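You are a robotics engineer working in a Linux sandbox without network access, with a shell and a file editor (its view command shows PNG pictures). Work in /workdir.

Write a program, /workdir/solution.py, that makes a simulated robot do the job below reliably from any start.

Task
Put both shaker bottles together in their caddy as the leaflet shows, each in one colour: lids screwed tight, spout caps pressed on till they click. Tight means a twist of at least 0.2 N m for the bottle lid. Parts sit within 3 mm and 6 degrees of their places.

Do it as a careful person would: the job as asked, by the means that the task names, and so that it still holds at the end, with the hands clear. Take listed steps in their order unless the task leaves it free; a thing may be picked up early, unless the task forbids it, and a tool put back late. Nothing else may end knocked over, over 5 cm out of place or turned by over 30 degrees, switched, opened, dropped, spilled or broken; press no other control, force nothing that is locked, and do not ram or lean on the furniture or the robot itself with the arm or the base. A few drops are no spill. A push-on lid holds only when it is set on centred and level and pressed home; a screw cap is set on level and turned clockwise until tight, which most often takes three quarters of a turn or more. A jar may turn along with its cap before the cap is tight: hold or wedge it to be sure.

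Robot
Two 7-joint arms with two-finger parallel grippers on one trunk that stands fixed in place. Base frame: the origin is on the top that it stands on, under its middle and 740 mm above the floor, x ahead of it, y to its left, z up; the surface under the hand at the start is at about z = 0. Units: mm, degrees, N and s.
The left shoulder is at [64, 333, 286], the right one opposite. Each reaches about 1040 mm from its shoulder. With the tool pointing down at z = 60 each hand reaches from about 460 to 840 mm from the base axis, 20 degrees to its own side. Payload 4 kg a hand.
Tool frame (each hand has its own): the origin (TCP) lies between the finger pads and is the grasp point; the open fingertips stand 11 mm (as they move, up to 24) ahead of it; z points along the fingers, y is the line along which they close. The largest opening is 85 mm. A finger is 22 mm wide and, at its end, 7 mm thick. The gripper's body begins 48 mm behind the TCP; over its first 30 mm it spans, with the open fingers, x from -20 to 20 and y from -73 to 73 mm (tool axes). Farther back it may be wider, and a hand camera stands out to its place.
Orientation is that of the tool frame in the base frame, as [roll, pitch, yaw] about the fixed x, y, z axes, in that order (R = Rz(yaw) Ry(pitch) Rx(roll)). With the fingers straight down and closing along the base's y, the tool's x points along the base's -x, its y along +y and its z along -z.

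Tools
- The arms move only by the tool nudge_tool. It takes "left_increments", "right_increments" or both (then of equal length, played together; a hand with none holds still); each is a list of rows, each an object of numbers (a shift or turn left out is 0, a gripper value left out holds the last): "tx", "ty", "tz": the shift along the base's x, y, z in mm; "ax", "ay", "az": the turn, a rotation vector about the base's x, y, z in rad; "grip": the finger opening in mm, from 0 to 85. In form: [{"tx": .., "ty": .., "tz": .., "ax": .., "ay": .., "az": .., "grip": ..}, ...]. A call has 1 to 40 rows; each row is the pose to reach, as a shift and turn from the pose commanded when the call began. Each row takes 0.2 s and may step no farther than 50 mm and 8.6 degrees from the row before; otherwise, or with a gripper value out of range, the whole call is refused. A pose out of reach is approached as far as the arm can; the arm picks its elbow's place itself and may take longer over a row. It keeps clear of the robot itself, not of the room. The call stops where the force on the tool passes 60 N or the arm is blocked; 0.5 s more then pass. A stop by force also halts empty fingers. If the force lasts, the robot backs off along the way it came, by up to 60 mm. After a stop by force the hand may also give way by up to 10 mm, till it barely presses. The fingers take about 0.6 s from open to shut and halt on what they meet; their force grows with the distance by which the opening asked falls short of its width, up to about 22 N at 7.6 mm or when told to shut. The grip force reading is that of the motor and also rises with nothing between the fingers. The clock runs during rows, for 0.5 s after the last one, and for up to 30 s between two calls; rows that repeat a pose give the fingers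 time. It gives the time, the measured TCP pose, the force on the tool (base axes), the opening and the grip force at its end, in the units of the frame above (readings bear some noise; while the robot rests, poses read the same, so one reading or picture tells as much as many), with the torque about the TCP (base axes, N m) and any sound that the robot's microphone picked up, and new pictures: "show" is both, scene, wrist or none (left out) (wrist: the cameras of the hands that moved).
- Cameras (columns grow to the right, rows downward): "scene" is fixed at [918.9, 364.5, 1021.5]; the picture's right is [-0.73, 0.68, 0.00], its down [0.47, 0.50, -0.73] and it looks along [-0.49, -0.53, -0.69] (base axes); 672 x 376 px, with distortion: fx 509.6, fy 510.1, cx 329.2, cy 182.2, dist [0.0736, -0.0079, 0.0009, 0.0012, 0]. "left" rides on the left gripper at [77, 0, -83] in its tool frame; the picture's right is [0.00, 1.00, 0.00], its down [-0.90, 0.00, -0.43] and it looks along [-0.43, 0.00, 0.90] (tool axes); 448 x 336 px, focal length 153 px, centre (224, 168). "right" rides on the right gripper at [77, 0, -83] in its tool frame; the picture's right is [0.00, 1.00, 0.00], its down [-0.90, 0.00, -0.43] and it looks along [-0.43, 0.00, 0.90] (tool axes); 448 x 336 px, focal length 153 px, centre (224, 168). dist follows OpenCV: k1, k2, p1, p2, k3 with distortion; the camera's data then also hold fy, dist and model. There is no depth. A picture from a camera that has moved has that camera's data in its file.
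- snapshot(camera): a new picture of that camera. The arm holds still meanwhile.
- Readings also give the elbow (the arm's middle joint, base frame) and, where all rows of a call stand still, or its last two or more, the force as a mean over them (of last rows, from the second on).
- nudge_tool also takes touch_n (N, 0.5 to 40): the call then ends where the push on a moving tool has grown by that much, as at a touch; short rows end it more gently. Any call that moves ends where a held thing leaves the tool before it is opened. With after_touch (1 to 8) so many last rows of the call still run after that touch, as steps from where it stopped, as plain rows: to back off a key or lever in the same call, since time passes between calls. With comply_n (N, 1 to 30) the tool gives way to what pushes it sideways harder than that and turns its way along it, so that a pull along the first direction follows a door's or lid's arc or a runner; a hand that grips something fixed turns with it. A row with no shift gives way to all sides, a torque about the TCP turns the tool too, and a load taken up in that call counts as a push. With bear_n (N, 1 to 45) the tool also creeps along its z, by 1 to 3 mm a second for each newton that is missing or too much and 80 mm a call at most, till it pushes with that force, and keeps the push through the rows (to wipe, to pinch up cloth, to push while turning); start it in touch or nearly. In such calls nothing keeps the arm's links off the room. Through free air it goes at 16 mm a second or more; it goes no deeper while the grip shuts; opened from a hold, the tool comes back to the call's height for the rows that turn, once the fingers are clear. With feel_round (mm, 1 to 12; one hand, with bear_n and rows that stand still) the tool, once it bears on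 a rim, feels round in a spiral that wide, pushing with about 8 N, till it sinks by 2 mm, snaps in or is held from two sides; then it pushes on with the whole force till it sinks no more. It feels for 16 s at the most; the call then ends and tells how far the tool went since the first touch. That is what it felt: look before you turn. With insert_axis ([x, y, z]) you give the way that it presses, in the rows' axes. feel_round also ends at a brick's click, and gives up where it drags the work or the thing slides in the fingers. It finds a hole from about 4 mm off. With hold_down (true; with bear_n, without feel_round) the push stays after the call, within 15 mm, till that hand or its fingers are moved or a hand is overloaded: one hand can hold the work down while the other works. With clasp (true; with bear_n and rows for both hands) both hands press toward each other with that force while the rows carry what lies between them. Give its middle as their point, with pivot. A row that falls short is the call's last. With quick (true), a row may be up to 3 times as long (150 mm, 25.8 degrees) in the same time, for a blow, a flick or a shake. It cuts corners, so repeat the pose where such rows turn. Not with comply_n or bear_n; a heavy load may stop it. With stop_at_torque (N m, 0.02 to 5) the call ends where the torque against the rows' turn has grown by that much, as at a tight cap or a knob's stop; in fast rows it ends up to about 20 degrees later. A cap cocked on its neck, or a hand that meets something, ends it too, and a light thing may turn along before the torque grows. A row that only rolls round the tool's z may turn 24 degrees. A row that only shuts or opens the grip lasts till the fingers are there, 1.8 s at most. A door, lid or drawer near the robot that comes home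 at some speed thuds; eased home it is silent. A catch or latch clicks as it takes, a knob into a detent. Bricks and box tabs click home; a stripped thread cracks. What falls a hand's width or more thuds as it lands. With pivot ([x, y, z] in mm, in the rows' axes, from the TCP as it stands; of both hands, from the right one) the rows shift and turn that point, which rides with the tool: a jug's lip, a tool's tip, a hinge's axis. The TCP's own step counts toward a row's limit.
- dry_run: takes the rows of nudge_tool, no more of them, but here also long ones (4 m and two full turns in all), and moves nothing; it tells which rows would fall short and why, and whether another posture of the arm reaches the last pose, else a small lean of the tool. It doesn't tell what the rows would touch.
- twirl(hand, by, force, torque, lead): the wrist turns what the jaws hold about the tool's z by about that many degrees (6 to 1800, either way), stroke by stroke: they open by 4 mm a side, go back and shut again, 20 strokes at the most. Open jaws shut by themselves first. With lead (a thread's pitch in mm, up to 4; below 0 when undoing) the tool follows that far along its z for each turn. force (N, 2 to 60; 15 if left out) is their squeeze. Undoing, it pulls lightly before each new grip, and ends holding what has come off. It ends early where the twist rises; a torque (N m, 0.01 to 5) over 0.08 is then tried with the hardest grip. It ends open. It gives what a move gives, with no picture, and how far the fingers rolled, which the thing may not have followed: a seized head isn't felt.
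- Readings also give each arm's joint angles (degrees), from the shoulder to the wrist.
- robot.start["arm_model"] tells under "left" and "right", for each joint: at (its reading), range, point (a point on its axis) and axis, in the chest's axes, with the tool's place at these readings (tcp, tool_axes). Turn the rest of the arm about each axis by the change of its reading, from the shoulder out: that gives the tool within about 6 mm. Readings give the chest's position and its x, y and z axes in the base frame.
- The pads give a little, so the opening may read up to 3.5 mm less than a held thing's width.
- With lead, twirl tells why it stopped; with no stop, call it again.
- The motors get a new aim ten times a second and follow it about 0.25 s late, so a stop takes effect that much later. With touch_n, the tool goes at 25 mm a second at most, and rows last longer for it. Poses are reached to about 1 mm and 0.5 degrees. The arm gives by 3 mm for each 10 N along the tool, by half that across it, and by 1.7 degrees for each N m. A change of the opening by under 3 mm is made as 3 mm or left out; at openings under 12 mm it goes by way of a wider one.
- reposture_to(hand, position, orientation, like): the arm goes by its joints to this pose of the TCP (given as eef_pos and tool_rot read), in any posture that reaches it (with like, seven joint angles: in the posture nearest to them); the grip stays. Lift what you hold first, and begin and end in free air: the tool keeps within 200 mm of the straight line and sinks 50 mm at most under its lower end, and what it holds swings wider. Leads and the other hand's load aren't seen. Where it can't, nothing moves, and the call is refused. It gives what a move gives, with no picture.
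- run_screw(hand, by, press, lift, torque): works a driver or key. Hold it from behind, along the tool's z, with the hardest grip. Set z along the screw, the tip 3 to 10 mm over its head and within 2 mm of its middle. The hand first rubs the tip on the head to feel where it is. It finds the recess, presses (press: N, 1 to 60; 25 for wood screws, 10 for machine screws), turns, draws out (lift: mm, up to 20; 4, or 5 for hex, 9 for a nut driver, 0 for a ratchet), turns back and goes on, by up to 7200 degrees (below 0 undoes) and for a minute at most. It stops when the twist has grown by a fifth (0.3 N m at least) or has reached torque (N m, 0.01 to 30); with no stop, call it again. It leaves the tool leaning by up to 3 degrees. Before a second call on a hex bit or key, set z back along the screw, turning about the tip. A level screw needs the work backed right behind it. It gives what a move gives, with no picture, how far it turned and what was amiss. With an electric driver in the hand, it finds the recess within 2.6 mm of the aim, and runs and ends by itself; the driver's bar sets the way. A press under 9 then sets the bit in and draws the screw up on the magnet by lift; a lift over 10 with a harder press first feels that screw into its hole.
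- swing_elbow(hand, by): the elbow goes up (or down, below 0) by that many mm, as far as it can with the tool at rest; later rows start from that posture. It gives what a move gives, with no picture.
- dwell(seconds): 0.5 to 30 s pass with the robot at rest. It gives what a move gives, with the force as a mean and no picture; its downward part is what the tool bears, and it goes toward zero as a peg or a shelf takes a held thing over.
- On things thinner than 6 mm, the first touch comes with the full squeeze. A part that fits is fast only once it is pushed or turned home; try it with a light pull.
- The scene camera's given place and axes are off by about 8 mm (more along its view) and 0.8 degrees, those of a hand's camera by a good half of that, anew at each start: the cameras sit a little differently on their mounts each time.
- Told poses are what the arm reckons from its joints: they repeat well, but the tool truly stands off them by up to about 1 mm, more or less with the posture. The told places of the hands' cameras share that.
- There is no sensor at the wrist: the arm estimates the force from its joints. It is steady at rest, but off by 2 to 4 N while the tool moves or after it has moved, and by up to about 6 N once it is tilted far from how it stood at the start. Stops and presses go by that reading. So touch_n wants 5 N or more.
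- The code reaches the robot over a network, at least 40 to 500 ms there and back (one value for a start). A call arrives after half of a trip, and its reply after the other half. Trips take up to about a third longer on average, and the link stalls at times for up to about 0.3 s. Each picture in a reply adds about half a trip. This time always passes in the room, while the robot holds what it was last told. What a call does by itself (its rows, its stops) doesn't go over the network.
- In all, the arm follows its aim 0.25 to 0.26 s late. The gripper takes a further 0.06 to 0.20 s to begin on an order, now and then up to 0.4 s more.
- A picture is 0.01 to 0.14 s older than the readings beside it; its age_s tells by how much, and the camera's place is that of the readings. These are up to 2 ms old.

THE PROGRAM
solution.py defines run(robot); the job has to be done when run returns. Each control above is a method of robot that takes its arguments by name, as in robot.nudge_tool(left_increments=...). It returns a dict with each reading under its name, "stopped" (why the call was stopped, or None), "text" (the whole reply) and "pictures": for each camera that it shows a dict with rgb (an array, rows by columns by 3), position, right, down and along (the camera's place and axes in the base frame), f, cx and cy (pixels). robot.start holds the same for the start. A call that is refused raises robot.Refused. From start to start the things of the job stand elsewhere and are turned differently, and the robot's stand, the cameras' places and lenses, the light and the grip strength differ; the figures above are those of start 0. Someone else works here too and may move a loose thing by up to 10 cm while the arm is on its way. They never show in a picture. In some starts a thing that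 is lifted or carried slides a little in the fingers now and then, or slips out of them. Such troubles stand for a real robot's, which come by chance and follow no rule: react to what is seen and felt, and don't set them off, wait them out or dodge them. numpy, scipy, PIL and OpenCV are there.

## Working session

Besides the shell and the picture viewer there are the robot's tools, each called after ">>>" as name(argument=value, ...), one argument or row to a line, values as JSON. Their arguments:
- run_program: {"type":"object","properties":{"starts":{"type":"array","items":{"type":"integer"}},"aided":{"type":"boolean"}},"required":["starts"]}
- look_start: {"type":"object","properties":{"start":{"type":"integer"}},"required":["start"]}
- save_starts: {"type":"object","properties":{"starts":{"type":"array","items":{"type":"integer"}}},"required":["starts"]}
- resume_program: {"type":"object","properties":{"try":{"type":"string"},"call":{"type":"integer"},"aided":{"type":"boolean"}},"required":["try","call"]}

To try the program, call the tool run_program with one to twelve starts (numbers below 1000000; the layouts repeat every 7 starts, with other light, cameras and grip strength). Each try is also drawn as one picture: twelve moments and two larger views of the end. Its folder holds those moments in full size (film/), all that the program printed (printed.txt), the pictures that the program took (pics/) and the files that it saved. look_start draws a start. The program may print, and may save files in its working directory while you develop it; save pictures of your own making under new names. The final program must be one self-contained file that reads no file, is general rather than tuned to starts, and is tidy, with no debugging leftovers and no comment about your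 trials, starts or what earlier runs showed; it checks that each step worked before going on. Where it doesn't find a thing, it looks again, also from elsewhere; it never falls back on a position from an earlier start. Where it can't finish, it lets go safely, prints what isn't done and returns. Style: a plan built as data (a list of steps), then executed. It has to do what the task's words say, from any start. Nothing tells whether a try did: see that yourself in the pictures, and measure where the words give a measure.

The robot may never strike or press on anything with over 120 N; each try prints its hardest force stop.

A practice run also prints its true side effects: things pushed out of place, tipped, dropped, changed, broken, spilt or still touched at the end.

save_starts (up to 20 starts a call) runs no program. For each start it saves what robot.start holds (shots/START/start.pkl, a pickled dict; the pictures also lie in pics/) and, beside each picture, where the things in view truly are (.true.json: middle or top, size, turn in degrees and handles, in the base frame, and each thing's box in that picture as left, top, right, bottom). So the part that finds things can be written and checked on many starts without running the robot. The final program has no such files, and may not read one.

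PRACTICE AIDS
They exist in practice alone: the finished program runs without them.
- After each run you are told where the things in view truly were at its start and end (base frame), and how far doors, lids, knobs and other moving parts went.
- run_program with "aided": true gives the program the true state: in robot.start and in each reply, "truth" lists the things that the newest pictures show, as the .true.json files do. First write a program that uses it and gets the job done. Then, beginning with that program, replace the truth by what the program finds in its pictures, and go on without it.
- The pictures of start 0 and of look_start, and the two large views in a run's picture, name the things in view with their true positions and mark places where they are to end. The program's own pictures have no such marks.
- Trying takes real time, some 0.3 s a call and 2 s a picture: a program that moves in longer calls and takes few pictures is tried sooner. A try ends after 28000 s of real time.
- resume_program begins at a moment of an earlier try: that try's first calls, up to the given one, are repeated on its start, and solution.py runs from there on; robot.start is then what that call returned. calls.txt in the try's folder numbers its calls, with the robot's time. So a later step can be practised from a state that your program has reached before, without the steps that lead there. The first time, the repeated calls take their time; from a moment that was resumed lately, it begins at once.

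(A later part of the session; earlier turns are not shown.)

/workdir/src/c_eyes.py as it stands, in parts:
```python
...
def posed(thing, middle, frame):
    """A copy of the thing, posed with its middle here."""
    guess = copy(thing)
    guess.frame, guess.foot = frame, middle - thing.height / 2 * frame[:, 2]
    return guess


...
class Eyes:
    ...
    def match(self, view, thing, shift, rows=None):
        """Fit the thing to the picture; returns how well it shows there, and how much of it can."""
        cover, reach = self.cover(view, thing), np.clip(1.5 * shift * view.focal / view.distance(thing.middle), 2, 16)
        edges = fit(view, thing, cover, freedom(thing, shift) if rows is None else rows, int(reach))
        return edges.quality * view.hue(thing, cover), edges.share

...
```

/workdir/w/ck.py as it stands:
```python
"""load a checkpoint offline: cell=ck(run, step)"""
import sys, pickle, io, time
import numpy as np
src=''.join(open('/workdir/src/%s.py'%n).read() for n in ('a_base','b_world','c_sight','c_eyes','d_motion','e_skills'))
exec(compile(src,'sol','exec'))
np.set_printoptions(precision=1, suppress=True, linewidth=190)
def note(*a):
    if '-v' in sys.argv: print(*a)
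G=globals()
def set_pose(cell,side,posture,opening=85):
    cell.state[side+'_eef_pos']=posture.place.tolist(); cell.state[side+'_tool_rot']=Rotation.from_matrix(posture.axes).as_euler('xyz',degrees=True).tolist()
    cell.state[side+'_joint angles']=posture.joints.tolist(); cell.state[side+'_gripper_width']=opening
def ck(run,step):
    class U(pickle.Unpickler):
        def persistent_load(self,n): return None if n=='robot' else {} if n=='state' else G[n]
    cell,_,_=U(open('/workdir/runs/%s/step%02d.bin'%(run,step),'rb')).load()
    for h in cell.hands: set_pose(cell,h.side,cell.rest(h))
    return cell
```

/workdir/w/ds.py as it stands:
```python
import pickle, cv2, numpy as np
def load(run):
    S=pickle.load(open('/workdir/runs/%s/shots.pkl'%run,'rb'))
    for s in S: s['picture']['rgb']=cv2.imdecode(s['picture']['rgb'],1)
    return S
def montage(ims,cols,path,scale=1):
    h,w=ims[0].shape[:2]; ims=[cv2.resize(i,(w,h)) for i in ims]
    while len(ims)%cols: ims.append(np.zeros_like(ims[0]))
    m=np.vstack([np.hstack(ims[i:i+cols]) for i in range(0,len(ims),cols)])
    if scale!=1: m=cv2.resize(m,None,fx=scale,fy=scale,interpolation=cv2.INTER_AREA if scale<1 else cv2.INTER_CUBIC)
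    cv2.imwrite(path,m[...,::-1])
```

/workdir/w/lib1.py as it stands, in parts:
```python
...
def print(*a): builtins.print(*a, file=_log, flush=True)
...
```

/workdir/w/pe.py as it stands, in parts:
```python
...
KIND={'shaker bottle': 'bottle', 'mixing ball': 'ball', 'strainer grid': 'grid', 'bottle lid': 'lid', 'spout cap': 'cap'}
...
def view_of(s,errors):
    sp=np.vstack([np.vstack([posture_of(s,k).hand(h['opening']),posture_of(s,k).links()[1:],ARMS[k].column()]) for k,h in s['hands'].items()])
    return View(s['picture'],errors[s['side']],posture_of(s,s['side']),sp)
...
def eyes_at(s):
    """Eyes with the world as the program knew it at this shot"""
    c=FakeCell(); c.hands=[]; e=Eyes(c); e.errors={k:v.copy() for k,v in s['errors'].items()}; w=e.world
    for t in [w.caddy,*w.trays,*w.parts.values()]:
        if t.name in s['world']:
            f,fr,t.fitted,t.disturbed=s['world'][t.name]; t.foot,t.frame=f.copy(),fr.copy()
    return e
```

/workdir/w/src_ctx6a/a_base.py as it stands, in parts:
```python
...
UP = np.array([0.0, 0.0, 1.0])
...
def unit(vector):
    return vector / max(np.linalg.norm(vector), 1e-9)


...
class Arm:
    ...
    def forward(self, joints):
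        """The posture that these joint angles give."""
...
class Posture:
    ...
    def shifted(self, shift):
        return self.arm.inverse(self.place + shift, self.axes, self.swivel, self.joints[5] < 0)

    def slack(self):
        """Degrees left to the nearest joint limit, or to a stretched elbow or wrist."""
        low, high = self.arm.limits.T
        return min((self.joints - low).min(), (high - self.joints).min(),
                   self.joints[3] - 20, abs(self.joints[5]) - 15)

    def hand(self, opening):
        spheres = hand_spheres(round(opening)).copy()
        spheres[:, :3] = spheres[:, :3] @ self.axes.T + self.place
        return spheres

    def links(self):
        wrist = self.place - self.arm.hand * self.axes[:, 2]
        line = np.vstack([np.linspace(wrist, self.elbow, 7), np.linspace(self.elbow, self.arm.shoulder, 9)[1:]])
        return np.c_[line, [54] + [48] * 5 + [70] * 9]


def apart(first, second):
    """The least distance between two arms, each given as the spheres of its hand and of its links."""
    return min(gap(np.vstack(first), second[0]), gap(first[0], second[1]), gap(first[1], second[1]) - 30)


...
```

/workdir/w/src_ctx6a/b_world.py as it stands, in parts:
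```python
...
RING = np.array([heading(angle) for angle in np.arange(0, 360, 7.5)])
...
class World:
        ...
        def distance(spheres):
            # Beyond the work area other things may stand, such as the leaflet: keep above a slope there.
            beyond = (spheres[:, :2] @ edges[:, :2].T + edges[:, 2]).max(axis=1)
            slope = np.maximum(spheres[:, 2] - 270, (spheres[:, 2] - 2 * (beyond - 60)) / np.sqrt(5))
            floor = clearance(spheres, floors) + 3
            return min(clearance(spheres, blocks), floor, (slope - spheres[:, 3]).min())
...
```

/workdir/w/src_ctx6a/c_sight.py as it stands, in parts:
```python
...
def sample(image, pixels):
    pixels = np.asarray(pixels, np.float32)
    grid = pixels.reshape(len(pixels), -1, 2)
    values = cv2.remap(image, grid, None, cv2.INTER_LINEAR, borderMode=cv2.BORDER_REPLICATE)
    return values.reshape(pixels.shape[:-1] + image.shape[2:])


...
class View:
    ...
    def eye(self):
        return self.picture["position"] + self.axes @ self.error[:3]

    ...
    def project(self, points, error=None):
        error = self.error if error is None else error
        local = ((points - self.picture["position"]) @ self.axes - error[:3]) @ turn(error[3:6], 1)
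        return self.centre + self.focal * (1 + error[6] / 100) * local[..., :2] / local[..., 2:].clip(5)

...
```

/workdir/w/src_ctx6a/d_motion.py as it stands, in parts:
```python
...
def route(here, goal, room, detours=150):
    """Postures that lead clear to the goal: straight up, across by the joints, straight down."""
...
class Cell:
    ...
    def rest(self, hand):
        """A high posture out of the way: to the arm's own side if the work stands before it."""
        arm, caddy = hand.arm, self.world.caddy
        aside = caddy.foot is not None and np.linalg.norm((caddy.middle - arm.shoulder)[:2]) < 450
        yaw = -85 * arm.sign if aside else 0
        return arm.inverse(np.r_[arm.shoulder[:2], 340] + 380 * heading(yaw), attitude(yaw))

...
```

View /workdir/w/a.png

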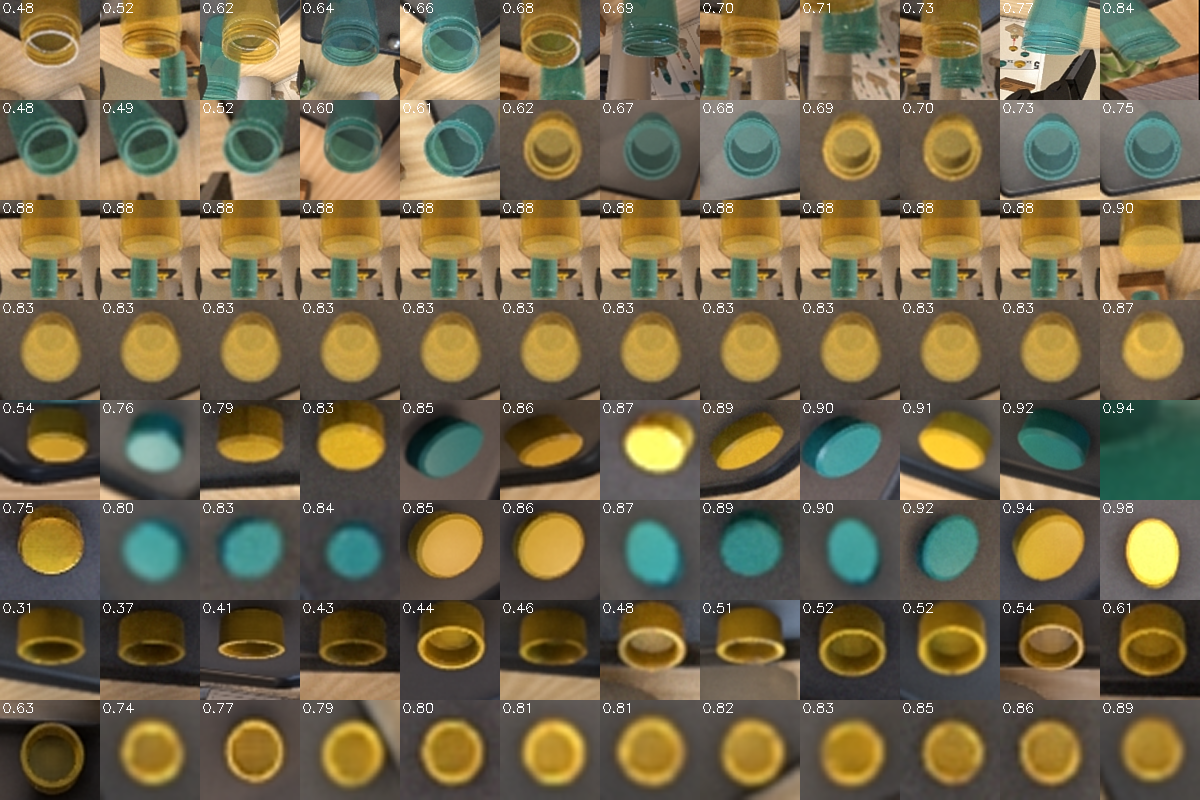

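```bash
cd /workdir; sed -n '/1002.6 #508 SEARCH/,/1109.3 #556 SEARCH/p' runs/025_start31/log.txt | cut -c1-190; echo; sed -n '/500.4 #230 SEARCH/,$p' runs/025_start30/log.txt | cut -c1-190 | head -90
```

```text
1002.6 #508 SEARCH True yellow cap err [0.6 1.1 0.1] tilt 180/179.9 [198.6 -23.9  20.1] [0.0, -0.0, -1.0] True
1005.5 #509    . nud r 2 [184.0, -37.8, 260.2] [115.   0.] F [-1.3, -0.4, 2.9] w 52.4 q [ 65   5  -2 111   0  64  48]   ['head pan, tilt: [-28.4, 64.8]']
1009.0 #510    . rep r 0 [203.3, -15.8, 110.8] [60. 44.] F [-0.2, -1.3, 3.7] w 52.4 q [63 52 -1 81 -2 91 -3]   ['head pan, tilt: [-28.4, 64.8]']
1010.0 #511    . nud r 2 [202.7, -16.7, 111.1] [60. 44.] F [0.0, -1.0, 3.6] w 52.4 q [63 52 -1 82 -2 91 -2]   ['head pan, tilt: [-28.4, 64.8]']
1010.0 #512 look yellow cap 0.96 1.0 [-0.1  0.4  0. ]
1010.0 #512 LOOK True yellow cap err [0.5 1.5 0.1] tilt 180/179.8 
1012.1 #513    . nud r 6 [203.0, -15.7, 54.9] [60. 44.] F [0.7, -1.9, 4.3] w 52.4 q [63 57 -1 82 -2 85 -3]   ['head pan, tilt: [-28.4, 64.8]']
1012.1 #514 look yellow cap 0.94 1.0 [-0.6 -2.1 -0.4]
1012.1 #514 LOOK True yellow cap err [-0.  -0.5 -0.3] tilt 180/179.1 
1013.4 #515    . nud r 2 [203.0, -17.8, 55.4] [60. 44.] F [0.3, -1.6, 3.0] w 52.4 q [62 57 -1 82 -2 85 -3]   ['head pan, tilt: [-28.4, 64.8]']
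1015.8 #516    . nud r 9 [202.0, -17.7, 30.4] [60. 44.] F [-0.5, -0.5, 4.3] w 52.4 q [63 59 -1 82 -2 82 -3] {'touch_n': 6}  ['head pan, tilt: [-28.4, 64.8]']
1017.3 #517    . nud r 2 [202.0, -17.6, 30.6] [60. 44.] F [-0.6, -0.4, 4.5] w 29.9 q [63 59 -1 82 -2 82 -3]   ['head pan, tilt: [-28.4, 64.8]']
1019.9 #518    . nud r 3 [201.9, -17.7, 56.3] [60. 44.] F [0.8, -1.8, 2.0] w 29.9 q [62 57 -1 83 -2 84 -3]   ['head pan, tilt: [-28.4, 64.8]']
1028.5 #519    . nud r 40 [180.3, -32.0, 92.5] [124. -66.] F [-2.4, 0.1, -0.3] w 29.9 q [  41   64   40  139  -77   98 -152]   ['head pan, tilt: [-28.4, 64.8]']
1029.4 #520    . nud r 1 [184.5, -34.7, 91.8] [120. -66.] F [-0.8, 0.4, 1.9] w 29.9 q [  40   64   40  140  -78   98 -157]   ['head pan, tilt: [-28.4, 64.8]']
1030.4 #521    . nud r 2 [184.8, -35.2, 66.3] [120. -66.] F [0.0, -0.8, 1.6] w 29.9 q [  39   69   38  138  -80   98 -154]   ['head pan, tilt: [-28.4, 64.8]']
1034.5 #522    . nud r 17 [185.0, -34.8, 23.2] [120. -66.] F [-1.5, -0.6, 4.3] w 29.9 q [  39   76   35  135  -85   98 -151] {'touch_n': 5} stopped in row 17 (right hand): the force on the t
1035.7 #523    . nud r 3 [185.2, -34.8, 23.2] [120. -66.] F [-0.2, -0.5, 2.6] w 29.9 q [  39   76   34  135  -85   98 -151] {'touch_n': 5} stopped in row 3 (right hand): the force on the too
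1036.9 #524    . nud r 2 [185.2, -34.8, 23.1] [120. -66.] F [-0.4, -0.8, 2.0] w 41.5 q [  39   76   34  135  -85   98 -151]   ['head pan, tilt: [-28.4, 64.8]']
1039.0 #525    . nud r 7 [184.6, -35.0, 83.7] [120. -66.] F [0.6, -0.6, -0.5] w 41.5 q [  40   66   39  139  -79   98 -156]   ['head pan, tilt: [-28.4, 64.8]']
1042.5 #526    . rep r 0 [58.7, -98.8, 174.2] [259. -19.] F [0.1, -2.1, 2.1] w 41.5 q [  56   36   20  125  -39   81 -102]   ['head pan, tilt: [-28.4, 64.8]']
1046.1 #527    . rep r 0 [150.4, -25.4, 260.5] [25.  0.] F [-0.1, -1.8, 1.6] w 41.5 q [ 71   5  -2 111   0  64 -48]   ['head pan, tilt: [-28.4, 64.8]']
1047.2 #528    . nud r 2 [151.4, -26.4, 259.1] [26. -0.] F [0.1, -2.5, 1.4] w 41.5 q [ 71   5  -2 111   0  64 -48]   ['head pan, tilt: [-28.4, 64.8]']
1053.1 #530    . rep r 0 [184.4, -37.7, 260.3] [115.  -0.] F [-0.8, 0.1, 1.2] w 41.5 q [ 60   5  -7 111   1  64  47]   ['head pan, tilt: [-28.4, 64.8]']
1054.1 #531    . nud r 2 [184.4, -37.7, 260.2] [115.  -0.] F [-1.5, 0.0, 1.5] w 41.5 q [ 60   5  -7 111   1  64  48]   ['head pan, tilt: [-28.4, 64.8]']
1054.1 #532 found yellow cap 0.85 [156.4   5.4  20.1] [-0.  0. -1.]
1054.1 #532 SEARCH True yellow cap err [0.4 1.4 0.1] tilt 180/179.8 [156.4   5.4  20.1] [-0.0, 0.0, -1.0] True
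1057.2 #533    . nud r 2 [183.8, -38.2, 260.2] [115.   0.] F [0.2, -0.4, 1.9] w 52.7 q [ 60   5  -7 111   1  65  48]   ['head pan, tilt: [-28.4, 64.8]']
1060.5 #534    . rep r 0 [158.8, 14.1, 110.4] [75. 44.] F [-0.1, -1.0, 4.5] w 52.7 q [74 53  0 78  0 93  1]   ['head pan, tilt: [-28.4, 64.8]']
1061.6 #535    . nud r 2 [158.8, 14.1, 111.6] [75. 44.] F [0.9, -0.4, 4.1] w 52.7 q [74 53  0 78  0 93  1]   ['head pan, tilt: [-28.4, 64.8]']
1061.6 #536 look yellow cap 0.97 1.0 [ 0.1  0.2 -0. ]
1061.6 #536 LOOK True yellow cap err [0.5 1.6 0.1] tilt 180/179.8 
1063.7 #537    . nud r 6 [158.8, 13.8, 55.6] [75. 44.] F [-1.0, -2.6, 4.4] w 52.7 q [74 58  0 78  1 88  0]   ['head pan, tilt: [-28.4, 64.8]']
1063.7 #538 look yellow cap 0.79 1.0 [-0.4 -1.8 -0.8]
1063.7 #538 LOOK True yellow cap err [ 0.3  0.1 -0.7] tilt 180/178.0 
1065.0 #539    . nud r 2 [158.1, 13.0, 54.9] [75. 44.] F [-1.3, -1.3, 4.1] w 52.7 q [74 58  0 79  1 87  0]   ['head pan, tilt: [-28.4, 64.8]']
1067.4 #540    . nud r 9 [159.4, 12.5, 30.1] [75. 44.] F [-0.2, -1.7, 4.4] w 52.7 q [74 60  0 79  1 84  0] {'touch_n': 6}  ['head pan, tilt: [-28.4, 64.8]']
1068.8 #541    . nud r 2 [159.1, 12.7, 30.2] [75. 44.] F [1.0, -2.0, 3.9] w 29.6 q [74 60  0 79  1 84  0]   ['head pan, tilt: [-28.4, 64.8]']
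1073.4 #542    . nud r 12 [158.8, 12.3, 230.7] [75. 44.] F [-1.3, -2.6, 1.8] w 29.6 q [ 73  43  -2  73   1 108   0]   ['head pan, tilt: [-28.4, 64.8]']
1082.0 #543    . nud r 40 [203.3, 5.1, 93.3] [125. -72.] F [-0.6, -0.9, 1.4] w 29.6 q [  38   66   31  136  -86   99 -133]   ['head pan, tilt: [-28.4, 64.8]']
1084.3 #544    . nud r 8 [224.7, -27.0, 67.3] [105. -66.] F [0.2, -0.3, 2.4] w 29.6 q [  33   69   33  143  -90   98 -154]   ['head pan, tilt: [-28.4, 64.8]']
1085.3 #545    . nud r 2 [225.0, -26.9, 67.4] [105. -66.] F [0.3, -0.2, 2.4] w 29.6 q [  33   69   33  143  -90   98 -153]   ['head pan, tilt: [-28.4, 64.8]']
1089.4 #546    . nud r 17 [225.1, -26.7, 23.4] [105. -66.] F [0.5, -2.0, 3.7] w 29.6 q [  30   76   27  140  -95   96 -150] {'touch_n': 5} stopped in row 17 (right hand): the force on the to
1090.6 #547    . nud r 3 [225.0, -26.9, 23.4] [105. -66.] F [0.4, -1.6, 3.8] w 29.6 q [  30   76   27  140  -95   95 -150] {'touch_n': 5} stopped in row 3 (right hand): the force on the tool
1091.9 #548    . nud r 2 [224.1, -26.4, 23.2] [105. -66.] F [-0.3, -1.5, 2.8] w 42.2 q [  30   76   27  140  -95   95 -150]   ['head pan, tilt: [-28.4, 64.8]']
1094.1 #549    . nud r 8 [224.3, -26.3, 83.5] [105. -66.] F [0.1, 0.0, 0.8] w 42.2 q [  31   64   31  144  -89   94 -155]   ['head pan, tilt: [-28.4, 64.8]']
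1097.7 #550    . rep r 0 [73.5, -72.2, 172.6] [253. -12.] F [0.0, 0.0, 2.2] w 42.2 q [  49   36   16  126  -45   79 -101]   ['head pan, tilt: [-28.4, 64.8]']
1101.2 #551    . rep r 0 [195.1, -12.5, 260.7] [19. -0.] F [-0.7, -0.1, 2.3] w 42.2 q [ 63   8  -4 107   1  65 -49]   ['head pan, tilt: [-28.4, 64.8]']
1102.3 #552    . nud r 2 [194.9, -12.8, 259.1] [19. -0.] F [-0.6, -1.3, 3.1] w 42.2 q [ 63   8  -4 107   1  65 -48]   ['head pan, tilt: [-28.4, 64.8]']
1108.2 #554    . rep r 0 [226.8, -28.6, 259.8] [109.  -0.] F [-1.6, -0.3, 2.4] w 42.2 q [ 61   8   1 107   0  65  48]   ['head pan, tilt: [-28.4, 64.8]']
1109.3 #555    . nud r 2 [226.8, -28.6, 259.8] [109.  -0.] F [-1.6, -0.3, 2.5] w 42.2 q [ 61   8   1 107   0  65  48]   ['head pan, tilt: [-28.4, 64.8]']
1109.3 #556 found yellow cap 0.82 [216.7  26.6  20.1] [ 0. -0. -1.]
1109.3 #556 SEARCH True yellow cap err [-0.3  1.6  0.1] tilt 180/179.9 [216.7  26.6  20.1] [0.0, -0.0, -1.0] True

 500.4 #230 SEARCH True teal bottle err [ 0.1  0.7 -0.7] tilt 0/179.4 [219.  -72.9 119.3] [0.0, 0.01, -1.0] True
 505.7 #231    . nud r 2 [224.5, -97.2, 260.1] [104.   0.] F [-0.4, -0.3, 0.0] w 80.1 q [ 54   0  -1 115   0  64  49]   
 509.0 #232    . rep r 0 [222.5, -66.7, 202.5] [60. 44.] F [0.2, -0.4, 1.7] w 80.1 q [59 40  0 86  1 98  1]   
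 510.1 #233    . nud r 2 [222.4, -66.5, 203.9] [60. 44.] F [-0.3, -0.3, -0.1] w 80.1 q [58 40  0 86  1 98  1]   
 510.1 #234 look teal bottle 0.67 1.0 [-0.4 -1.2 -1.2]
 510.1 #234 LOOK True teal bottle err [-0.2 -0.1 -1.9] tilt 0/179.0 
 512.2 #235    . nud r 6 [221.4, -68.1, 147.0] [60. 44.] F [0.4, -0.4, 0.5] w 80.1 q [59 44  0 89  1 90  0]   
 512.2 #236 look teal bottle 0.66 1.0 [-2.2 -2.5  0.5]
 512.2 #236 LOOK True teal bottle err [-1.1 -1.3 -1.4] tilt 0/177.3 
 513.5 #237    . nud r 2 [219.8, -70.1, 147.4] [60. 44.] F [-0.5, 0.6, 0.6] w 80.1 q [59 44 -1 89  1 90  0]   
 521.4 #238    . nud r 36 [219.9, -70.5, 41.2] [60. 44.] F [-0.3, 0.0, 1.5] w 80.1 q [58 56 -1 91  2 78  0] {'touch_n': 6}  
 523.3 #239    . nud r 2 [219.7, -70.2, 41.5] [60. 44.] F [-0.6, 0.1, 3.1] w 56.7 q [58 55 -1 91  2 78  0]   
 524.6 #240    . nud r 3 [219.6, -70.1, 65.7] [60. 44.] F [-0.5, -0.7, -1.3] w 56.7 q [58 53 -1 91  2 80  0]   
 533.3 #241    . nud r 40 [221.6, -79.6, 80.3] [-58. -43.] F [1.3, -1.4, -1.2] w 56.7 q [ 106   49   37  109    3   60 -132]   
 534.5 #242    . nud r 1 [222.7, -78.3, 79.8] [-60. -43.] F [0.4, -0.9, -0.9] w 56.7 q [ 104   48   32  109    7   60 -140]   
 535.6 #243    . nud r 2 [221.1, -78.2, 80.5] [-60. -44.] F [0.3, 0.4, -0.5] w 56.7 q [ 104   48   32  109    7   60 -140]   
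 539.6 #244    . nud r 17 [221.1, -78.4, 37.1] [-60. -44.] F [-0.4, -0.4, 2.1] w 56.7 q [ 103   54   30  109    5   55 -141] {'touch_n': 5} stopped in row 17 (right hand): the force on the t
 540.8 #245    . nud r 3 [221.1, -78.4, 37.1] [-60. -44.] F [1.0, 0.5, 2.1] w 56.7 q [ 103   54   30  109    5   55 -141] {'touch_n': 5} stopped in row 3 (right hand): the force on the tool 
 542.0 #246    . nud r 2 [221.1, -78.4, 37.0] [-60. -44.] F [1.2, 0.4, 1.6] w 69.6 q [ 103   54   30  109    5   55 -141]   
 544.3 #247    . nud r 8 [221.5, -78.1, 97.2] [-60. -44.] F [0.6, -1.5, 0.2] w 69.6 q [ 105   46   33  109    8   62 -139]   
 544.3 #247 TROUBLE no clear way for the right arm
 545.6 #248    . nud r 2 [221.5, -78.2, 97.1] [-60. -44.] F [0.5, -1.5, 0.3] w 83.6 q [ 105   46   33  109    8   62 -139]   
 548.2 #249    . nud r 10 [221.8, -77.7, 176.8] [-60. -44.] F [0.1, -0.5, -1.0] w 83.6 q [ 107   37   36  106   12   73 -137]   
 551.9 #250    . nud r 15 [221.4, -78.3, 451.8] [-60. -44.] F [0.7, -1.7, -0.7] w 83.6 q [ 109   19   38   76   24  116 -123]   
 554.8 #251    . rep r 0 [366.2, -222.1, 404.1] [-68. -29.] F [0.7, 0.6, 0.4] w 83.6 q [ 64  18  34  79  16 106 -90]   
 557.9 #252    . rep r 0 [389.7, -426.6, 368.4] [-71.  -8.] F [-0.6, -0.7, -0.4] w 83.6 q [ 14  15  24  83  11  98 -60]   
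 560.9 #253    . rep r 0 [287.8, -610.9, 347.1] [-76.   3.] F [0.6, 0.0, -0.7] w 83.6 q [-34  12  14  86   5  90 -29]   
 563.8 #254    . rep r 0 [93.2, -708.6, 340.1] [-85.   0.] F [1.0, 0.4, 1.0] w 83.6 q [-83  10   3  90   0  81   1]   
 564.9 #255    . nud r 2 [93.6, -708.5, 340.1] [-85.  -0.] F [1.1, -0.2, 0.7] w 83.6 q [-83   9   3  90  -1  80   1]   
 564.9 #255 STEP 2 install teal bottle
 567.2 #256    . rep l 0 [394.5, 111.8, 300.3] [-57.  -0.] F [-1.2, 1.1, 0.4] w 69.6 q [32 13 -1 93  0 74 24]   
 569.4 #257    . rep l 0 [228.3, -50.2, 260.2] [246.   0.] F [-0.1, 0.8, 0.1] w 69.6 q [64 17 -2 95  1 68 47]   
 570.5 #258    . nud l 2 [228.5, -49.9, 259.4] [247.   0.] F [0.2, 0.5, -0.1] w 69.6 q [64 17 -2 95  1 68 47]   
 576.4 #260    . rep l 0 [195.6, -63.4, 259.7] [-24.  -0.] F [-0.2, 0.4, 2.1] w 69.6 q [ 70  17  -1  95   0  68 -48]   
 577.4 #261    . nud l 2 [195.7, -62.5, 260.2] [-24.  -0.] F [-1.4, 3.1, 0.8] w 69.3 q [ 70  17  -1  95   0  68 -48]   
 577.4 #262 found teal bottle 0.72 [ 238.4 -111.5   32.8] [-0.5  0.9 -0. ]
 577.4 #262 SEARCH True teal bottle err [ 0.5 -0.2 -0.2] tilt 90/90.0 [ 238.4 -111.5   32.8] [-0.5, 0.87, -0.0] True
 581.3 #263    . rep l 0 [385.9, 98.5, 300.8] [-12.   0.] F [-0.5, 0.4, -2.5] w 69.6 q [ 35  13   0  92   0  74 -24]   
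 583.7 #264    . rep l 0 [439.9, 330.5, 339.9] [0. 0.] F [-1.6, -0.8, 2.6] w 69.6 q [ 0 10  0 90  0 81  0]   
 584.8 #265    . nud l 2 [439.9, 329.6, 339.8] [ 0. -0.] F [-1.0, -0.9, 2.5] w 69.6 q [ 0  9  0 90  0 80  0]   
 586.0 #266    . nud r 2 [93.6, -708.5, 340.1] [-85.  -0.] F [1.0, -0.2, 0.6] w 79.4 q [-83   9   3  90  -1  80   1]   
 587.5 #267    . nud r 4 [93.4, -708.1, 390.3] [-85.  -0.] F [-0.1, -0.2, -1.1] w 79.4 q [-82   9   4  82  -1  89   1]   
 590.1 #268    . rep r 0 [315.6, -602.0, 331.6] [-35.   8.] F [1.0, -0.7, 1.3] w 79.4 q [-44  14  -2  86   6  87   6]   
 592.9 #269    . rep r 0 [416.6, -385.0, 279.0] [16. 17.] F [0.0, -2.1, 1.0] w 79.4 q [-2 19 -2 91 10 85 13]   
 595.6 #270    . rep r 0 [361.8, -165.2, 232.7] [68. 26.] F [0.5, -1.0, -0.1] w 79.4 q [40 25 -2 95 15 83 20]   
 598.4 #271    . rep r 0 [193.6, -34.0, 193.6] [120.  35.] F [0.1, 0.5, 0.1] w 79.4 q [ 84  30   0 100  20  80  27]   
 599.6 #272    . nud r 3 [194.9, -34.4, 143.8] [120.  35.] F [0.3, -0.1, 0.2] w 79.4 q [ 84  35   0 103  21  73  25]   
 599.6 #273 look teal bottle 0.48 1.0 [-0.1  0.2 -0.2]
 599.6 #273 LOOK True teal bottle err [ 0.1 -0.2  0.4] tilt 90/89.3 
 601.8 #274    . nud r 6 [193.7, -33.8, 88.1] [120.  35.] F [0.5, -0.6, 1.3] w 79.4 q [ 85  41   2 105  21  65  22]   
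 601.8 #275 look teal bottle 0.52 1.0 [3.4 2.4 0.7]
 601.8 #275 LOOK True teal bottle err [1.6 1.1 0.6] tilt 90/89.7 
 603.7 #276    . nud r 2 [193.7, -33.7, 88.4] [120.  35.] F [0.6, -0.5, 1.3] w 79.4 q [ 85  41   2 105  21  65  22]   
 604.8 #277    . nud r 2 [193.6, -34.4, 145.0] [122.  35.] F [-0.3, -0.3, -0.4] w 79.4 q [ 85  34   0 104  21  72  25]   
 605.8 #278    . nud r 2 [194.5, -33.8, 145.1] [122.  35.] F [1.1, -0.4, 1.3] w 79.4 q [ 85  35   0 103  21  72  26]   
 605.8 #279 look teal bottle 0.51 1.0 [-2.3 -1.8 -0.1]
 605.8 #279 LOOK True teal bottle err [0.6 0.1 1. ] tilt 90/89.3 
 607.9 #280    . nud r 6 [191.0, -35.2, 89.6] [123.  35.] F [0.0, -0.7, 0.3] w 79.4 q [ 86  41   0 106  23  64  22]   
 607.9 #281 look teal bottle 0.54 1.0 [1.2 1.5 0.2]
 607.9 #281 LOOK True teal bottle err [1.  1.1 0.9] tilt 90/89.5 
 609.3 #282    . nud r 2 [192.9, -34.2, 89.7] [122.  35.] F [-0.6, -0.3, 0.7] w 79.4 q [ 85  40   0 106  23  64  22]   
 613.3 #283    . nud r 17 [193.0, -33.6, 41.1] [122.  35.] F [0.5, -0.9, 1.5] w 79.4 q [ 86  46   2 107  23  58  20] {'touch_n': 6}  
 615.1 #284    . nud r 2 [192.9, -33.5, 41.0] [122.  35.] F [0.6, -0.7, 1.3] w 56.3 q [ 86  46   2 107  23  58  20]   
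 616.6 #285    . nud r 4 [192.6, -33.5, 91.4] [122.  35.] F [0.7, -1.2, -1.8] w 56.3 q [ 85  40   0 106  22  64  22]   
 625.3 #286    . nud r 40 [217.2, -85.5, 127.5] [-63. -49.] F [0.4, 0.6, -0.8] w 56.3 q [ 102   55   45   96   -5   84 -107]   
 627.5 #287    . nud r 8 [218.3, -92.2, 137.5] [-88. -55.] F [0.2, 1.6, -1.9] w 56.3 q [ 103   59   52   94   -9   90 -133]   
 628.6 #288    . nud r 2 [218.4, -92.3, 137.6] [-88. -55.] F [0.3, 1.6, -1.9] w 56.3 q [ 102   59   52   94   -9   90 -133]   
 632.5 #289    . nud r 17 [219.0, -92.8, 95.5] [-88. -55.] F [0.7, 0.4, 1.1] w 56.3 q [ 101   63   50   94  -12   86 -134] {'touch_n': 5} stopped in row 16 (right hand): the force on the too
 633.7 #290    . nud r 3 [218.9, -92.2, 95.5] [-87. -55.] F [0.5, 0.4, 0.7] w 56.3 q [ 101   63   50   94  -12   86 -134] {'touch_n': 5} stopped in row 3 (right hand): the force on the tool 
 635.0 #291    . nud r 2 [218.9, -92.2, 95.5] [-88. -55.] F [0.4, 0.9, 0.0] w 69.6 q [ 102   63   50   94  -12   86 -134]   
 637.2 #292    . nud r 8 [218.6, -92.3, 155.4] [-87. -55.] F [0.2, -0.2, -0.7] w 69.6 q [ 103   57   52   94   -7   91 -133]   
 637.2 #292 TROUBLE no clear way for the right arm
 638.5 #293    . nud r 2 [218.7, -92.3, 155.3] [-87. -55.] F [0.2, -0.2, -0.7] w 83.6 q [ 103   57   52   94   -7   91 -133]   
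 641.2 #294    . nud r 10 [218.5, -92.8, 234.9] [-87. -55.] F [0.5, -0.3, -0.1] w 83.6 q [ 104   49   56   91   -2  100 -132]   
 641.2 #294 STEP 2 install teal bottle
 641.2 #294 TROUBLE no clear way for the right arm
 642.2 #295    . nud r 2 [218.6, -92.8, 234.7] [-88. -55.] F [0.4, -0.3, -0.1] w 83.6 q [ 104   50   56   91   -2  100 -132]   
 644.9 #296    . nud r 10 [218.3, -92.6, 315.5] [-87. -55.] F [-0.3, 0.4, -0.5] w 83.6 q [ 105   43   58   85    4  110 -129]   
 644.9 #296 STEP 2 install teal bottle
 644.9 #296 TROUBLE no clear way for the right arm
 646.0 #297    . nud r 2 [218.3, -92.6, 315.3] [-88. -55.] F [-0.3, 0.5, -0.5] w 83.6 q [ 105   43   58   85    4  110 -129]   
 648.2 #298    . nud r 10 [218.8, -92.1, 381.1] [-88. -54.] F [-1.0, -1.0, -0.5] w 83.6 q [ 110   45   75   78    4  118 -115]   ["right hand out of reach, approached as far as the arm can: 
 649.0 #299    . nud r 3 [219.0, -92.3, 380.9] [-88. -55.] F [-0.9, -1.1, -0.4] w 83.6 q [ 110   45   75   78    4  118 -115]   ['right hand out of reach, approached as far as the arm can: r
 650.1 #300    . nud r 3 [217.9, -92.9, 388.7] [-87. -54.] F [-0.1, 0.6, -1.3] w 83.6 q [ 111   44   75   78    5  117 -115]   ['right hand out of reach, approached as far as the arm can: ro
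 650.1 #300 STEP 2 install teal bottle
 650.1 #300 TROUBLE no clear way for the right arm
 651.2 #301    . nud r 2 [217.9, -92.8, 388.5] [-87. -54.] F [-0.2, 0.5, -1.3] w 83.6 q [ 111   44   75   78    5  117 -115]   
 652.0 #302    . nud r 10 [217.9, -92.9, 388.5] [-87. -54.] F [-0.1, 0.5, -1.3] w 83.6 q [ 111   44   75   78    5  117 -115]   ['right hand out of reach, approached as far as the arm can: r
 652.9 #303    . nud r 10 [217.9, -92.9, 388.5] [-87. -54.] F [-0.1, 0.5, -1.3] w 83.6 q [ 111   44   75   78    5  117 -115]   ['right hand out of reach, approached as far as the arm can: r
 653.7 #304    . nud r 10 [217.9, -92.9, 388.5] [-87. -54.] F [-0.1, 0.5, -1.3] w 83.6 q [ 111   44   75   78    5  117 -115]   ['right hand out of reach, approached as far as the arm can: r
```

```bash
cd /workdir/w; cat > u3.py <<'EOF'
from ck import *
cell=ck('025_start30',2); L,R=cell.hands; w=cell.world
b=w.parts['bottle','teal']; b.foot=np.array([219.,-62,4])
for q in ([105,46,33,109,8,62,-139],[103,57,52,94,-7,91,-133],[104,49,56,91,-2,100,-132],[105,43,58,85,4,110,-129]):
    p=R.arm.forward(np.array(q,float)); set_pose(cell,'right',p,70)
    room=R.room(70); th=w.room(); o=L.posture
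    print(p.place,p.swivel,p.slack(),'room',room(p),'hand',th(p.hand(70)),'links',[round(th(l[None])) for l in p.links()[:7]],'apart',apart((p.hand(70),p.links()),(o.hand(70),o.links())))
    print([ (l,round(room(p.shifted(l*UP))),round(p.shifted(l*UP).slack())) for l in range(0,300,50)])
    print(route(p,cell.rest(R),room) is not None)
EOF
python u3.py; grep "SEARCH.*cap" ../runs/025_start32/log.txt | cut -c1-130 | head -40
```

```text
[221.5 -76.2  97.1] 22.055895845505404 36.0 room -70.56796565097893 hand 1.1806634251568688 links [80, 55, 25, -5, -32, -53, -71] apart 75.95353345003613
[(0, -72, 35), (50, -43, 37), (100, -28, 40), (150, -18, 34), (200, -11, 26), (250, -7, 19)]
False
[217.4 -92.7 154.8] 40.64236101011972 26.0 room -85.0710965046672 hand 28.90775330885799 links [41, 83, 107, 64, 21, -22, -85] apart 63.81721837765673
[(0, -78, 26), (50, -93, 21), (100, -87, 15), (150, -70, 9), (200, -54, 2), (250, -40, -4)]
False
[218.  -94.  236.5] 39.51672914285595 17.0 room -85.41528516070942 hand 103.22047140398999 links [93, 125, 104, 57, 11, -34, -85] apart 62.811356425075616
[(0, -84, 17), (50, -71, 11), (100, -55, 4), (150, -40, -2), (200, -27, -9), (250, -15, -17)]
False
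[217.5 -93.2 315.4] 37.98114059296191 7.0 room -56.41298430612721 hand 133.47890660017765 links [169, 147, 98, 51, 5, -32, -56] apart 52.65190246838932
[(0, -59, 7), (50, -44, 0), (100, -30, -7), (150, -18, -14), (200, -6, -21), (250, 8, -30)]
False
3121.5 #1369 SEARCH True yellow cap err [-1.   1.2 -0. ] tilt 90/90.1 [165.4  -1.6  19. ] [0.96, -0.28, -0.0] True
3186.9 #1399 SEARCH True yellow cap err [ 0.4  0.4 -0. ] tilt 0/179.8 [173.4 -13.6  20. ] [-0.0, 0.0, -1.0] True
3258.9 #1429 SEARCH True yellow cap err [-0.5  0.4  0.1] tilt 180/179.8 [219.5 -42.7  20.1] [0.0, 0.0, -1.0] True
3314.5 #1453 SEARCH True yellow cap err [-0.9  0.6  0.1] tilt 180/179.7 [163.   -4.4  20.1] [0.0, 0.0, -1.0] True
3373.5 #1478 SEARCH True yellow cap err [-0.5  1.2  0.1] tilt 180/179.8 [208.5  14.2  20.1] [0.0, -0.0, -1.0] True
3449.3 #1511 SEARCH True yellow cap err [0.3 0.4 0.2] tilt 180/179.6 [150.3  -0.5  20.2] [0.0, -0.01, -1.0] True
3504.5 #1536 SEARCH True yellow cap err [-0.7  0.6  0.1] tilt 180/179.8 [143.2  11.6  20.1] [0.0, -0.0, -1.0] True
3558.9 #1560 SEARCH True yellow cap err [-0.   0.3  0.2] tilt 180/179.7 [158.   45.3  20.2] [0.0, -0.0, -1.0] True
3613.0 #1584 SEARCH True yellow cap err [-0.   1.   0.2] tilt 180/179.7 [153.   37.   20.2] [0.0, -0.0, -1.0] True
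3667.6 #1608 SEARCH True yellow cap err [-0.5  1.   0.2] tilt 180/179.6 [153.5  35.1  20.2] [-0.0, -0.01, -1.0] True
3777.8 #1660 SEARCH True yellow cap err [-0.2  0.4  0.1] tilt 180/179.7 [154.7  32.3  20.1] [0.01, 0.0, -1.0] True
3849.5 #1692 SEARCH True yellow cap err [0.6 0.7 0.2] tilt 180/179.7 [152.6  45.7  20.2] [0.0, -0.01, -1.0] True
3905.1 #1717 SEARCH True yellow cap err [-0.1  0.9  0.2] tilt 180/179.7 [156.8  26.9  20.2] [0.01, -0.0, -1.0] True
3960.5 #1741 SEARCH True yellow cap err [-0.4  1.2  0.2] tilt 180/179.6 [143.6  30.2  20.2] [0.0, -0.01, -1.0] True
4243.1 #1864 SEARCH True yellow cap err [-0.1  0.6  0.2] tilt 180/179.6 [108.8 -36.4  20.2] [0.01, -0.0, -1.0] True
4310.7 #1893 SEARCH True yellow cap err [-0.8  1.   0.1] tilt 180/179.7 [212.2  15.   20.1] [0.0, -0.0, -1.0] True
4388.8 #1927 SEARCH True yellow cap err [0.3 0.4 0.2] tilt 180/179.6 [112.2 -38.6  20.2] [0.01, -0.0, -1.0] True
4443.8 #1951 SEARCH True yellow cap err [-0.6  0.9  0.2] tilt 180/179.7 [148.4  39.9  20.2] [0.0, -0.0, -1.0] True
4796.4 #2133 SEARCH True yellow cap err [0.7 0.4 0.2] tilt 180/179.5 [222.6 -18.6  20.2] [0.01, -0.0, -1.0] True
4851.1 #2157 SEARCH True yellow cap err [-1.1  0.2  0.1] tilt 180/179.6 [104.9 -35.7  20.1] [-0.0, -0.01, -1.0] True
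4917.2 #2186 SEARCH True yellow cap err [-0.6  0.6  0.2] tilt 180/179.6 [158.4 -10.5  20.2] [-0.0, 0.01, -1.0] True
5051.5 #2245 SEARCH True yellow cap err [-0.6  1.4  0.1] tilt 180/179.7 [160.3  -4.6  20.1] [0.0, -0.0, -1.0] True
5130.3 #2279 SEARCH True yellow cap err [-0.6  0.5  0.2] tilt 180/179.7 [153.4  37.6  20.2] [0.0, -0.0, -1.0] True
5184.9 #2303 SEARCH True yellow cap err [-0.2  0.2  0.1] tilt 180/179.7 [150.8  34.2  20.1] [0.0, -0.0, -1.0] True
5239.1 #2327 SEARCH True yellow cap err [0.2 0.7 0.1] tilt 180/179.7 [160.2  43.7  20.1] [-0.0, -0.0, -1.0] True
5424.5 #2406 SEARCH True yellow cap err [0.5 0.6 0.2] tilt 180/179.7 [211.5  14.6  20.2] [0.0, -0.01, -1.0] True
5532.0 #2454 SEARCH True yellow cap err [-1.3  0.   0.1] tilt 180/179.7 [101.7 -41.9  20.1] [0.0, -0.01, -1.0] True
5586.8 #2479 SEARCH True yellow cap err [0.3 0.7 0.1] tilt 180/179.8 [101.3 -38.2  20.1] [0.0, -0.0, -1.0] True
```

```bash
cd /workdir/w; cat >> u3.py <<'EOF'
for q in ([103,57,52,94,-7,91,-133],[104,49,56,91,-2,100,-132],[111,44,75,78,5,117,-115]):
    print(R.arm.forward(np.array(q,float)).elbow)
EOF
python u3.py | tail -3; ls ../runs/025_start30/film; python -c "
import cv2,glob,numpy as np
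f=sorted(glob.glob('../runs/025_start30/film/*'))
cv2.imwrite('a.png',np.hstack([cv2.imread(x) for x in f[-3::2]]))"
```

```text
[-12.1  18.3 510.7]
[ -9.4 -16.5 557.8]
[-36.6 -49.4 584.2]
00_0s.png
01_28s.png
02_58s.png
03_86s.png
04_122s.png
05_154s.png
06_207s.png
07_267s.png
08_338s.png
09_420s.png
10_533s.png
11_657s.png
```

View /workdir/w/a.png

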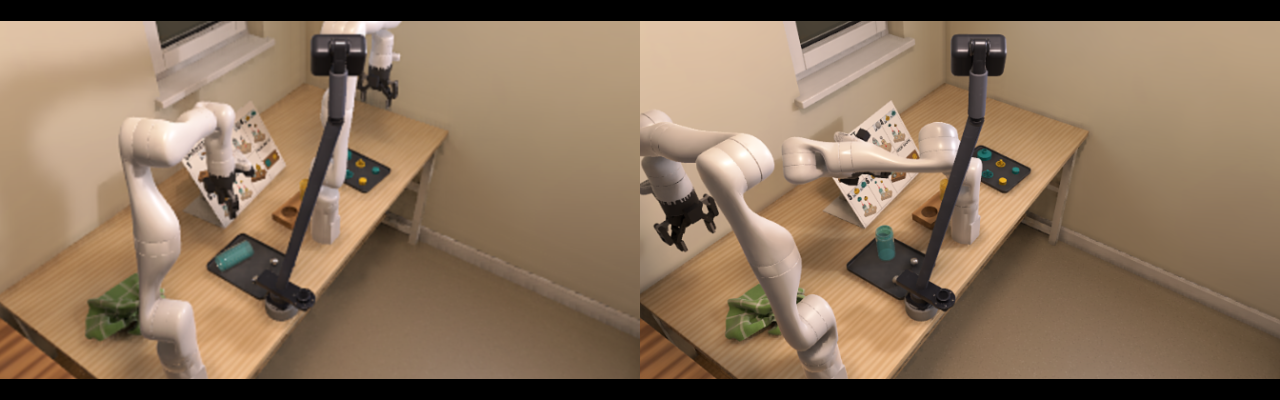

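```bash
cd /workdir/w; cat > u4.py <<'EOF'
import pickle, numpy as np, cv2
ims=[]
for st in (0,2,4,5):
    s=pickle.load(open('/workdir/shots/%d/start.pkl'%st,'rb')); P=s['pictures']['scene']
    print(st,np.round(P['position']),np.round(P['along'],2))
    R=np.c_[P['right'],P['down'],P['along']]; im=cv2.resize(P['rgb'],None,fx=1,fy=1).copy()
    def pr(p):
        l=(np.array(p,float)-P['position'])@R
        return cv2.projectPoints(l[None],np.zeros(3),np.zeros(3),np.array([[P['f'],0,P['cx']],[0,P['f'],P['cy']],[0,0,1.]]),np.array(P['dist'],float))[0].ravel()
    for x in (0,-100,-200,-300):
        for z in range(0,900,100):
            q=pr((x,0,z))
            if abs(q).max()<2000: cv2.circle(im,tuple(q.astype(int).tolist()),2,{0:(255,0,0),-100:(0,255,0),-200:(0,255,255),-300:(255,0,255)}[x],-1)
    ims.append(im)
cv2.imwrite('a.png',np.vstack([np.hstack(ims[:2]),np.hstack(ims[2:])])[...,::-1])
EOF
python u4.py
```

```text
0 [ 919.  364. 1022.] [-0.49 -0.53 -0.69]
2 [-485.  387. 1528.] [ 0.36 -0.46 -0.81]
4 [  971. -1042.  1020.] [-0.52  0.53 -0.67]
5 [ 673. -920.  742.] [-0.39  0.65 -0.66]
```

View /workdir/w/a.png

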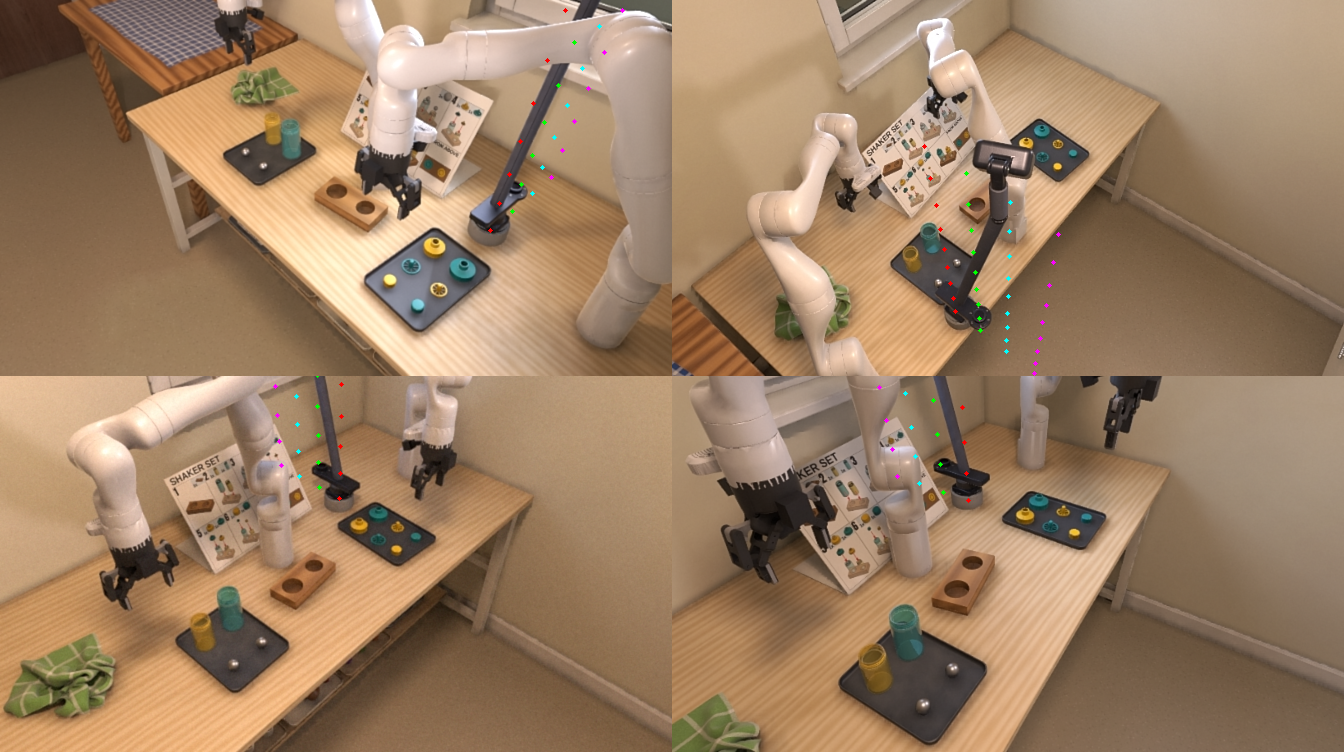

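```bash
cd /workdir/w; cat > u5.py <<'EOF'
from pe import *
import collections
res=collections.defaultdict(list)
for run in ['025_start30','025_start31','025_start32','025_start33','024_start0','024_start7','024_start29','024_start34','024_start30','024_start31','024_start33']:
    for s in load(run):
        if not s['truth'] or s['call']<60: continue
        v=None
        for t in s['truth']:
            if t['name'] not in ('shaker bottle','spout cap') or 'size' not in t or t['tilt'] not in (0,180): continue
            c=np.array(t['centre'],float); h=t['size'][2]; r=t['size'][0]/2
            if abs(c[2]-h/2-4)>1.5: continue
            if v is None: v=view_of(s,s['errors']); e=eyes_at(s)
            kind=KIND[t['name']]
            part=min((p for p in e.world.parts.values() if p.kind==kind),key=lambda p:np.linalg.norm(p.middle-c))
            if kind=='bottle': part=e.world.parts[kind,'teal' if r>27 else 'yellow']
            if v.distance(c)>450: continue
            out=[]
            for fr in (np.eye(3),np.diag([1.,-1,-1])):
                g=posed(part,c,fr); g.disturbed=True; g.fitted=False
                q,share=e.match(v,g,4)
                top=g.middle+h/2*UP; face=unit(v.eye-top)[2]
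                G=v.rgb[...,1]
                rim=sample(G,v.project(top+(g.radius-(2 if kind=='cap' else 4))*RING)); inner=sample(G,v.project(top+(g.radius*0.6)*RING))
                out.append((q,share,np.percentile(inner,20)/np.median(rim),face,v.distance(top)))
            if max(o[0] for o in out)<0.33 or out[0][1]<0.9: continue
            res[kind,t['tilt'],'steep' if face>0.93 else 'mid' if face>0.7 else 'flat'].append([out[0][0],out[1][0],out[0][2],out[1][2],out[0][4]])
for k in sorted(res):
    a=np.array(res[k]); print(k,len(a),'wins upright %.2f'%(a[:,0]>a[:,1]).mean(),'q',np.median(a[:,:2],axis=0),'ratio up',np.percentile(a[:,2],[0,5,50,95,100]),'inv',np.percentile(a[:,3],[0,5,50,95,100]))
EOF
python u5.py
```

```text
('bottle', 0, 'flat') 110 wins upright 0.90 q [0.76 0.65] ratio up [0.37 0.55 0.74 0.87 0.93] inv [0.37 0.61 0.75 0.88 0.94]
('bottle', 0, 'mid') 60 wins upright 0.87 q [0.82 0.78] ratio up [0.52 0.53 0.64 0.78 0.84] inv [0.55 0.62 0.68 0.79 0.93]
('bottle', 0, 'steep') 75 wins upright 0.33 q [0.77 0.78] ratio up [0.66 0.71 0.82 0.87 0.89] inv [0.68 0.72 0.79 0.85 0.87]
('bottle', 180, 'flat') 2 wins upright 0.00 q [0.7  0.75] ratio up [0.96 0.96 0.97 0.98 0.98] inv [0.96 0.96 0.98 0.99 0.99]
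('bottle', 180, 'steep') 2 wins upright 0.00 q [0.49 0.74] ratio up [1.02 1.03 1.04 1.05 1.05] inv [1.01 1.01 1.01 1.02 1.02]
('cap', 0, 'flat') 102 wins upright 0.93 q [0.94 0.91] ratio up [1.06 1.07 1.12 1.21 1.3 ] inv [0.93 1.01 1.07 1.15 1.31]
('cap', 0, 'mid') 105 wins upright 0.92 q [0.87 0.84] ratio up [0.95 1.   1.1  1.18 1.2 ] inv [0.88 0.98 1.07 1.17 1.24]
('cap', 0, 'steep') 58 wins upright 0.88 q [0.76 0.74] ratio up [1.01 1.04 1.11 1.15 1.18] inv [1.   1.03 1.11 1.15 1.19]
('cap', 180, 'flat') 75 wins upright 0.19 q [0.91 0.94] ratio up [0.34 0.45 0.62 0.74 0.79] inv [0.3  0.34 0.48 0.56 0.58]
('cap', 180, 'mid') 2 wins upright 0.50 q [0.76 0.78] ratio up [0.57 0.57 0.57 0.57 0.57] inv [0.5  0.5  0.5  0.51 0.51]
('cap', 180, 'steep') 90 wins upright 0.10 q [0.86 0.88] ratio up [0.5  0.68 0.82 0.9  0.93] inv [0.47 0.68 0.81 0.88 0.91]
```

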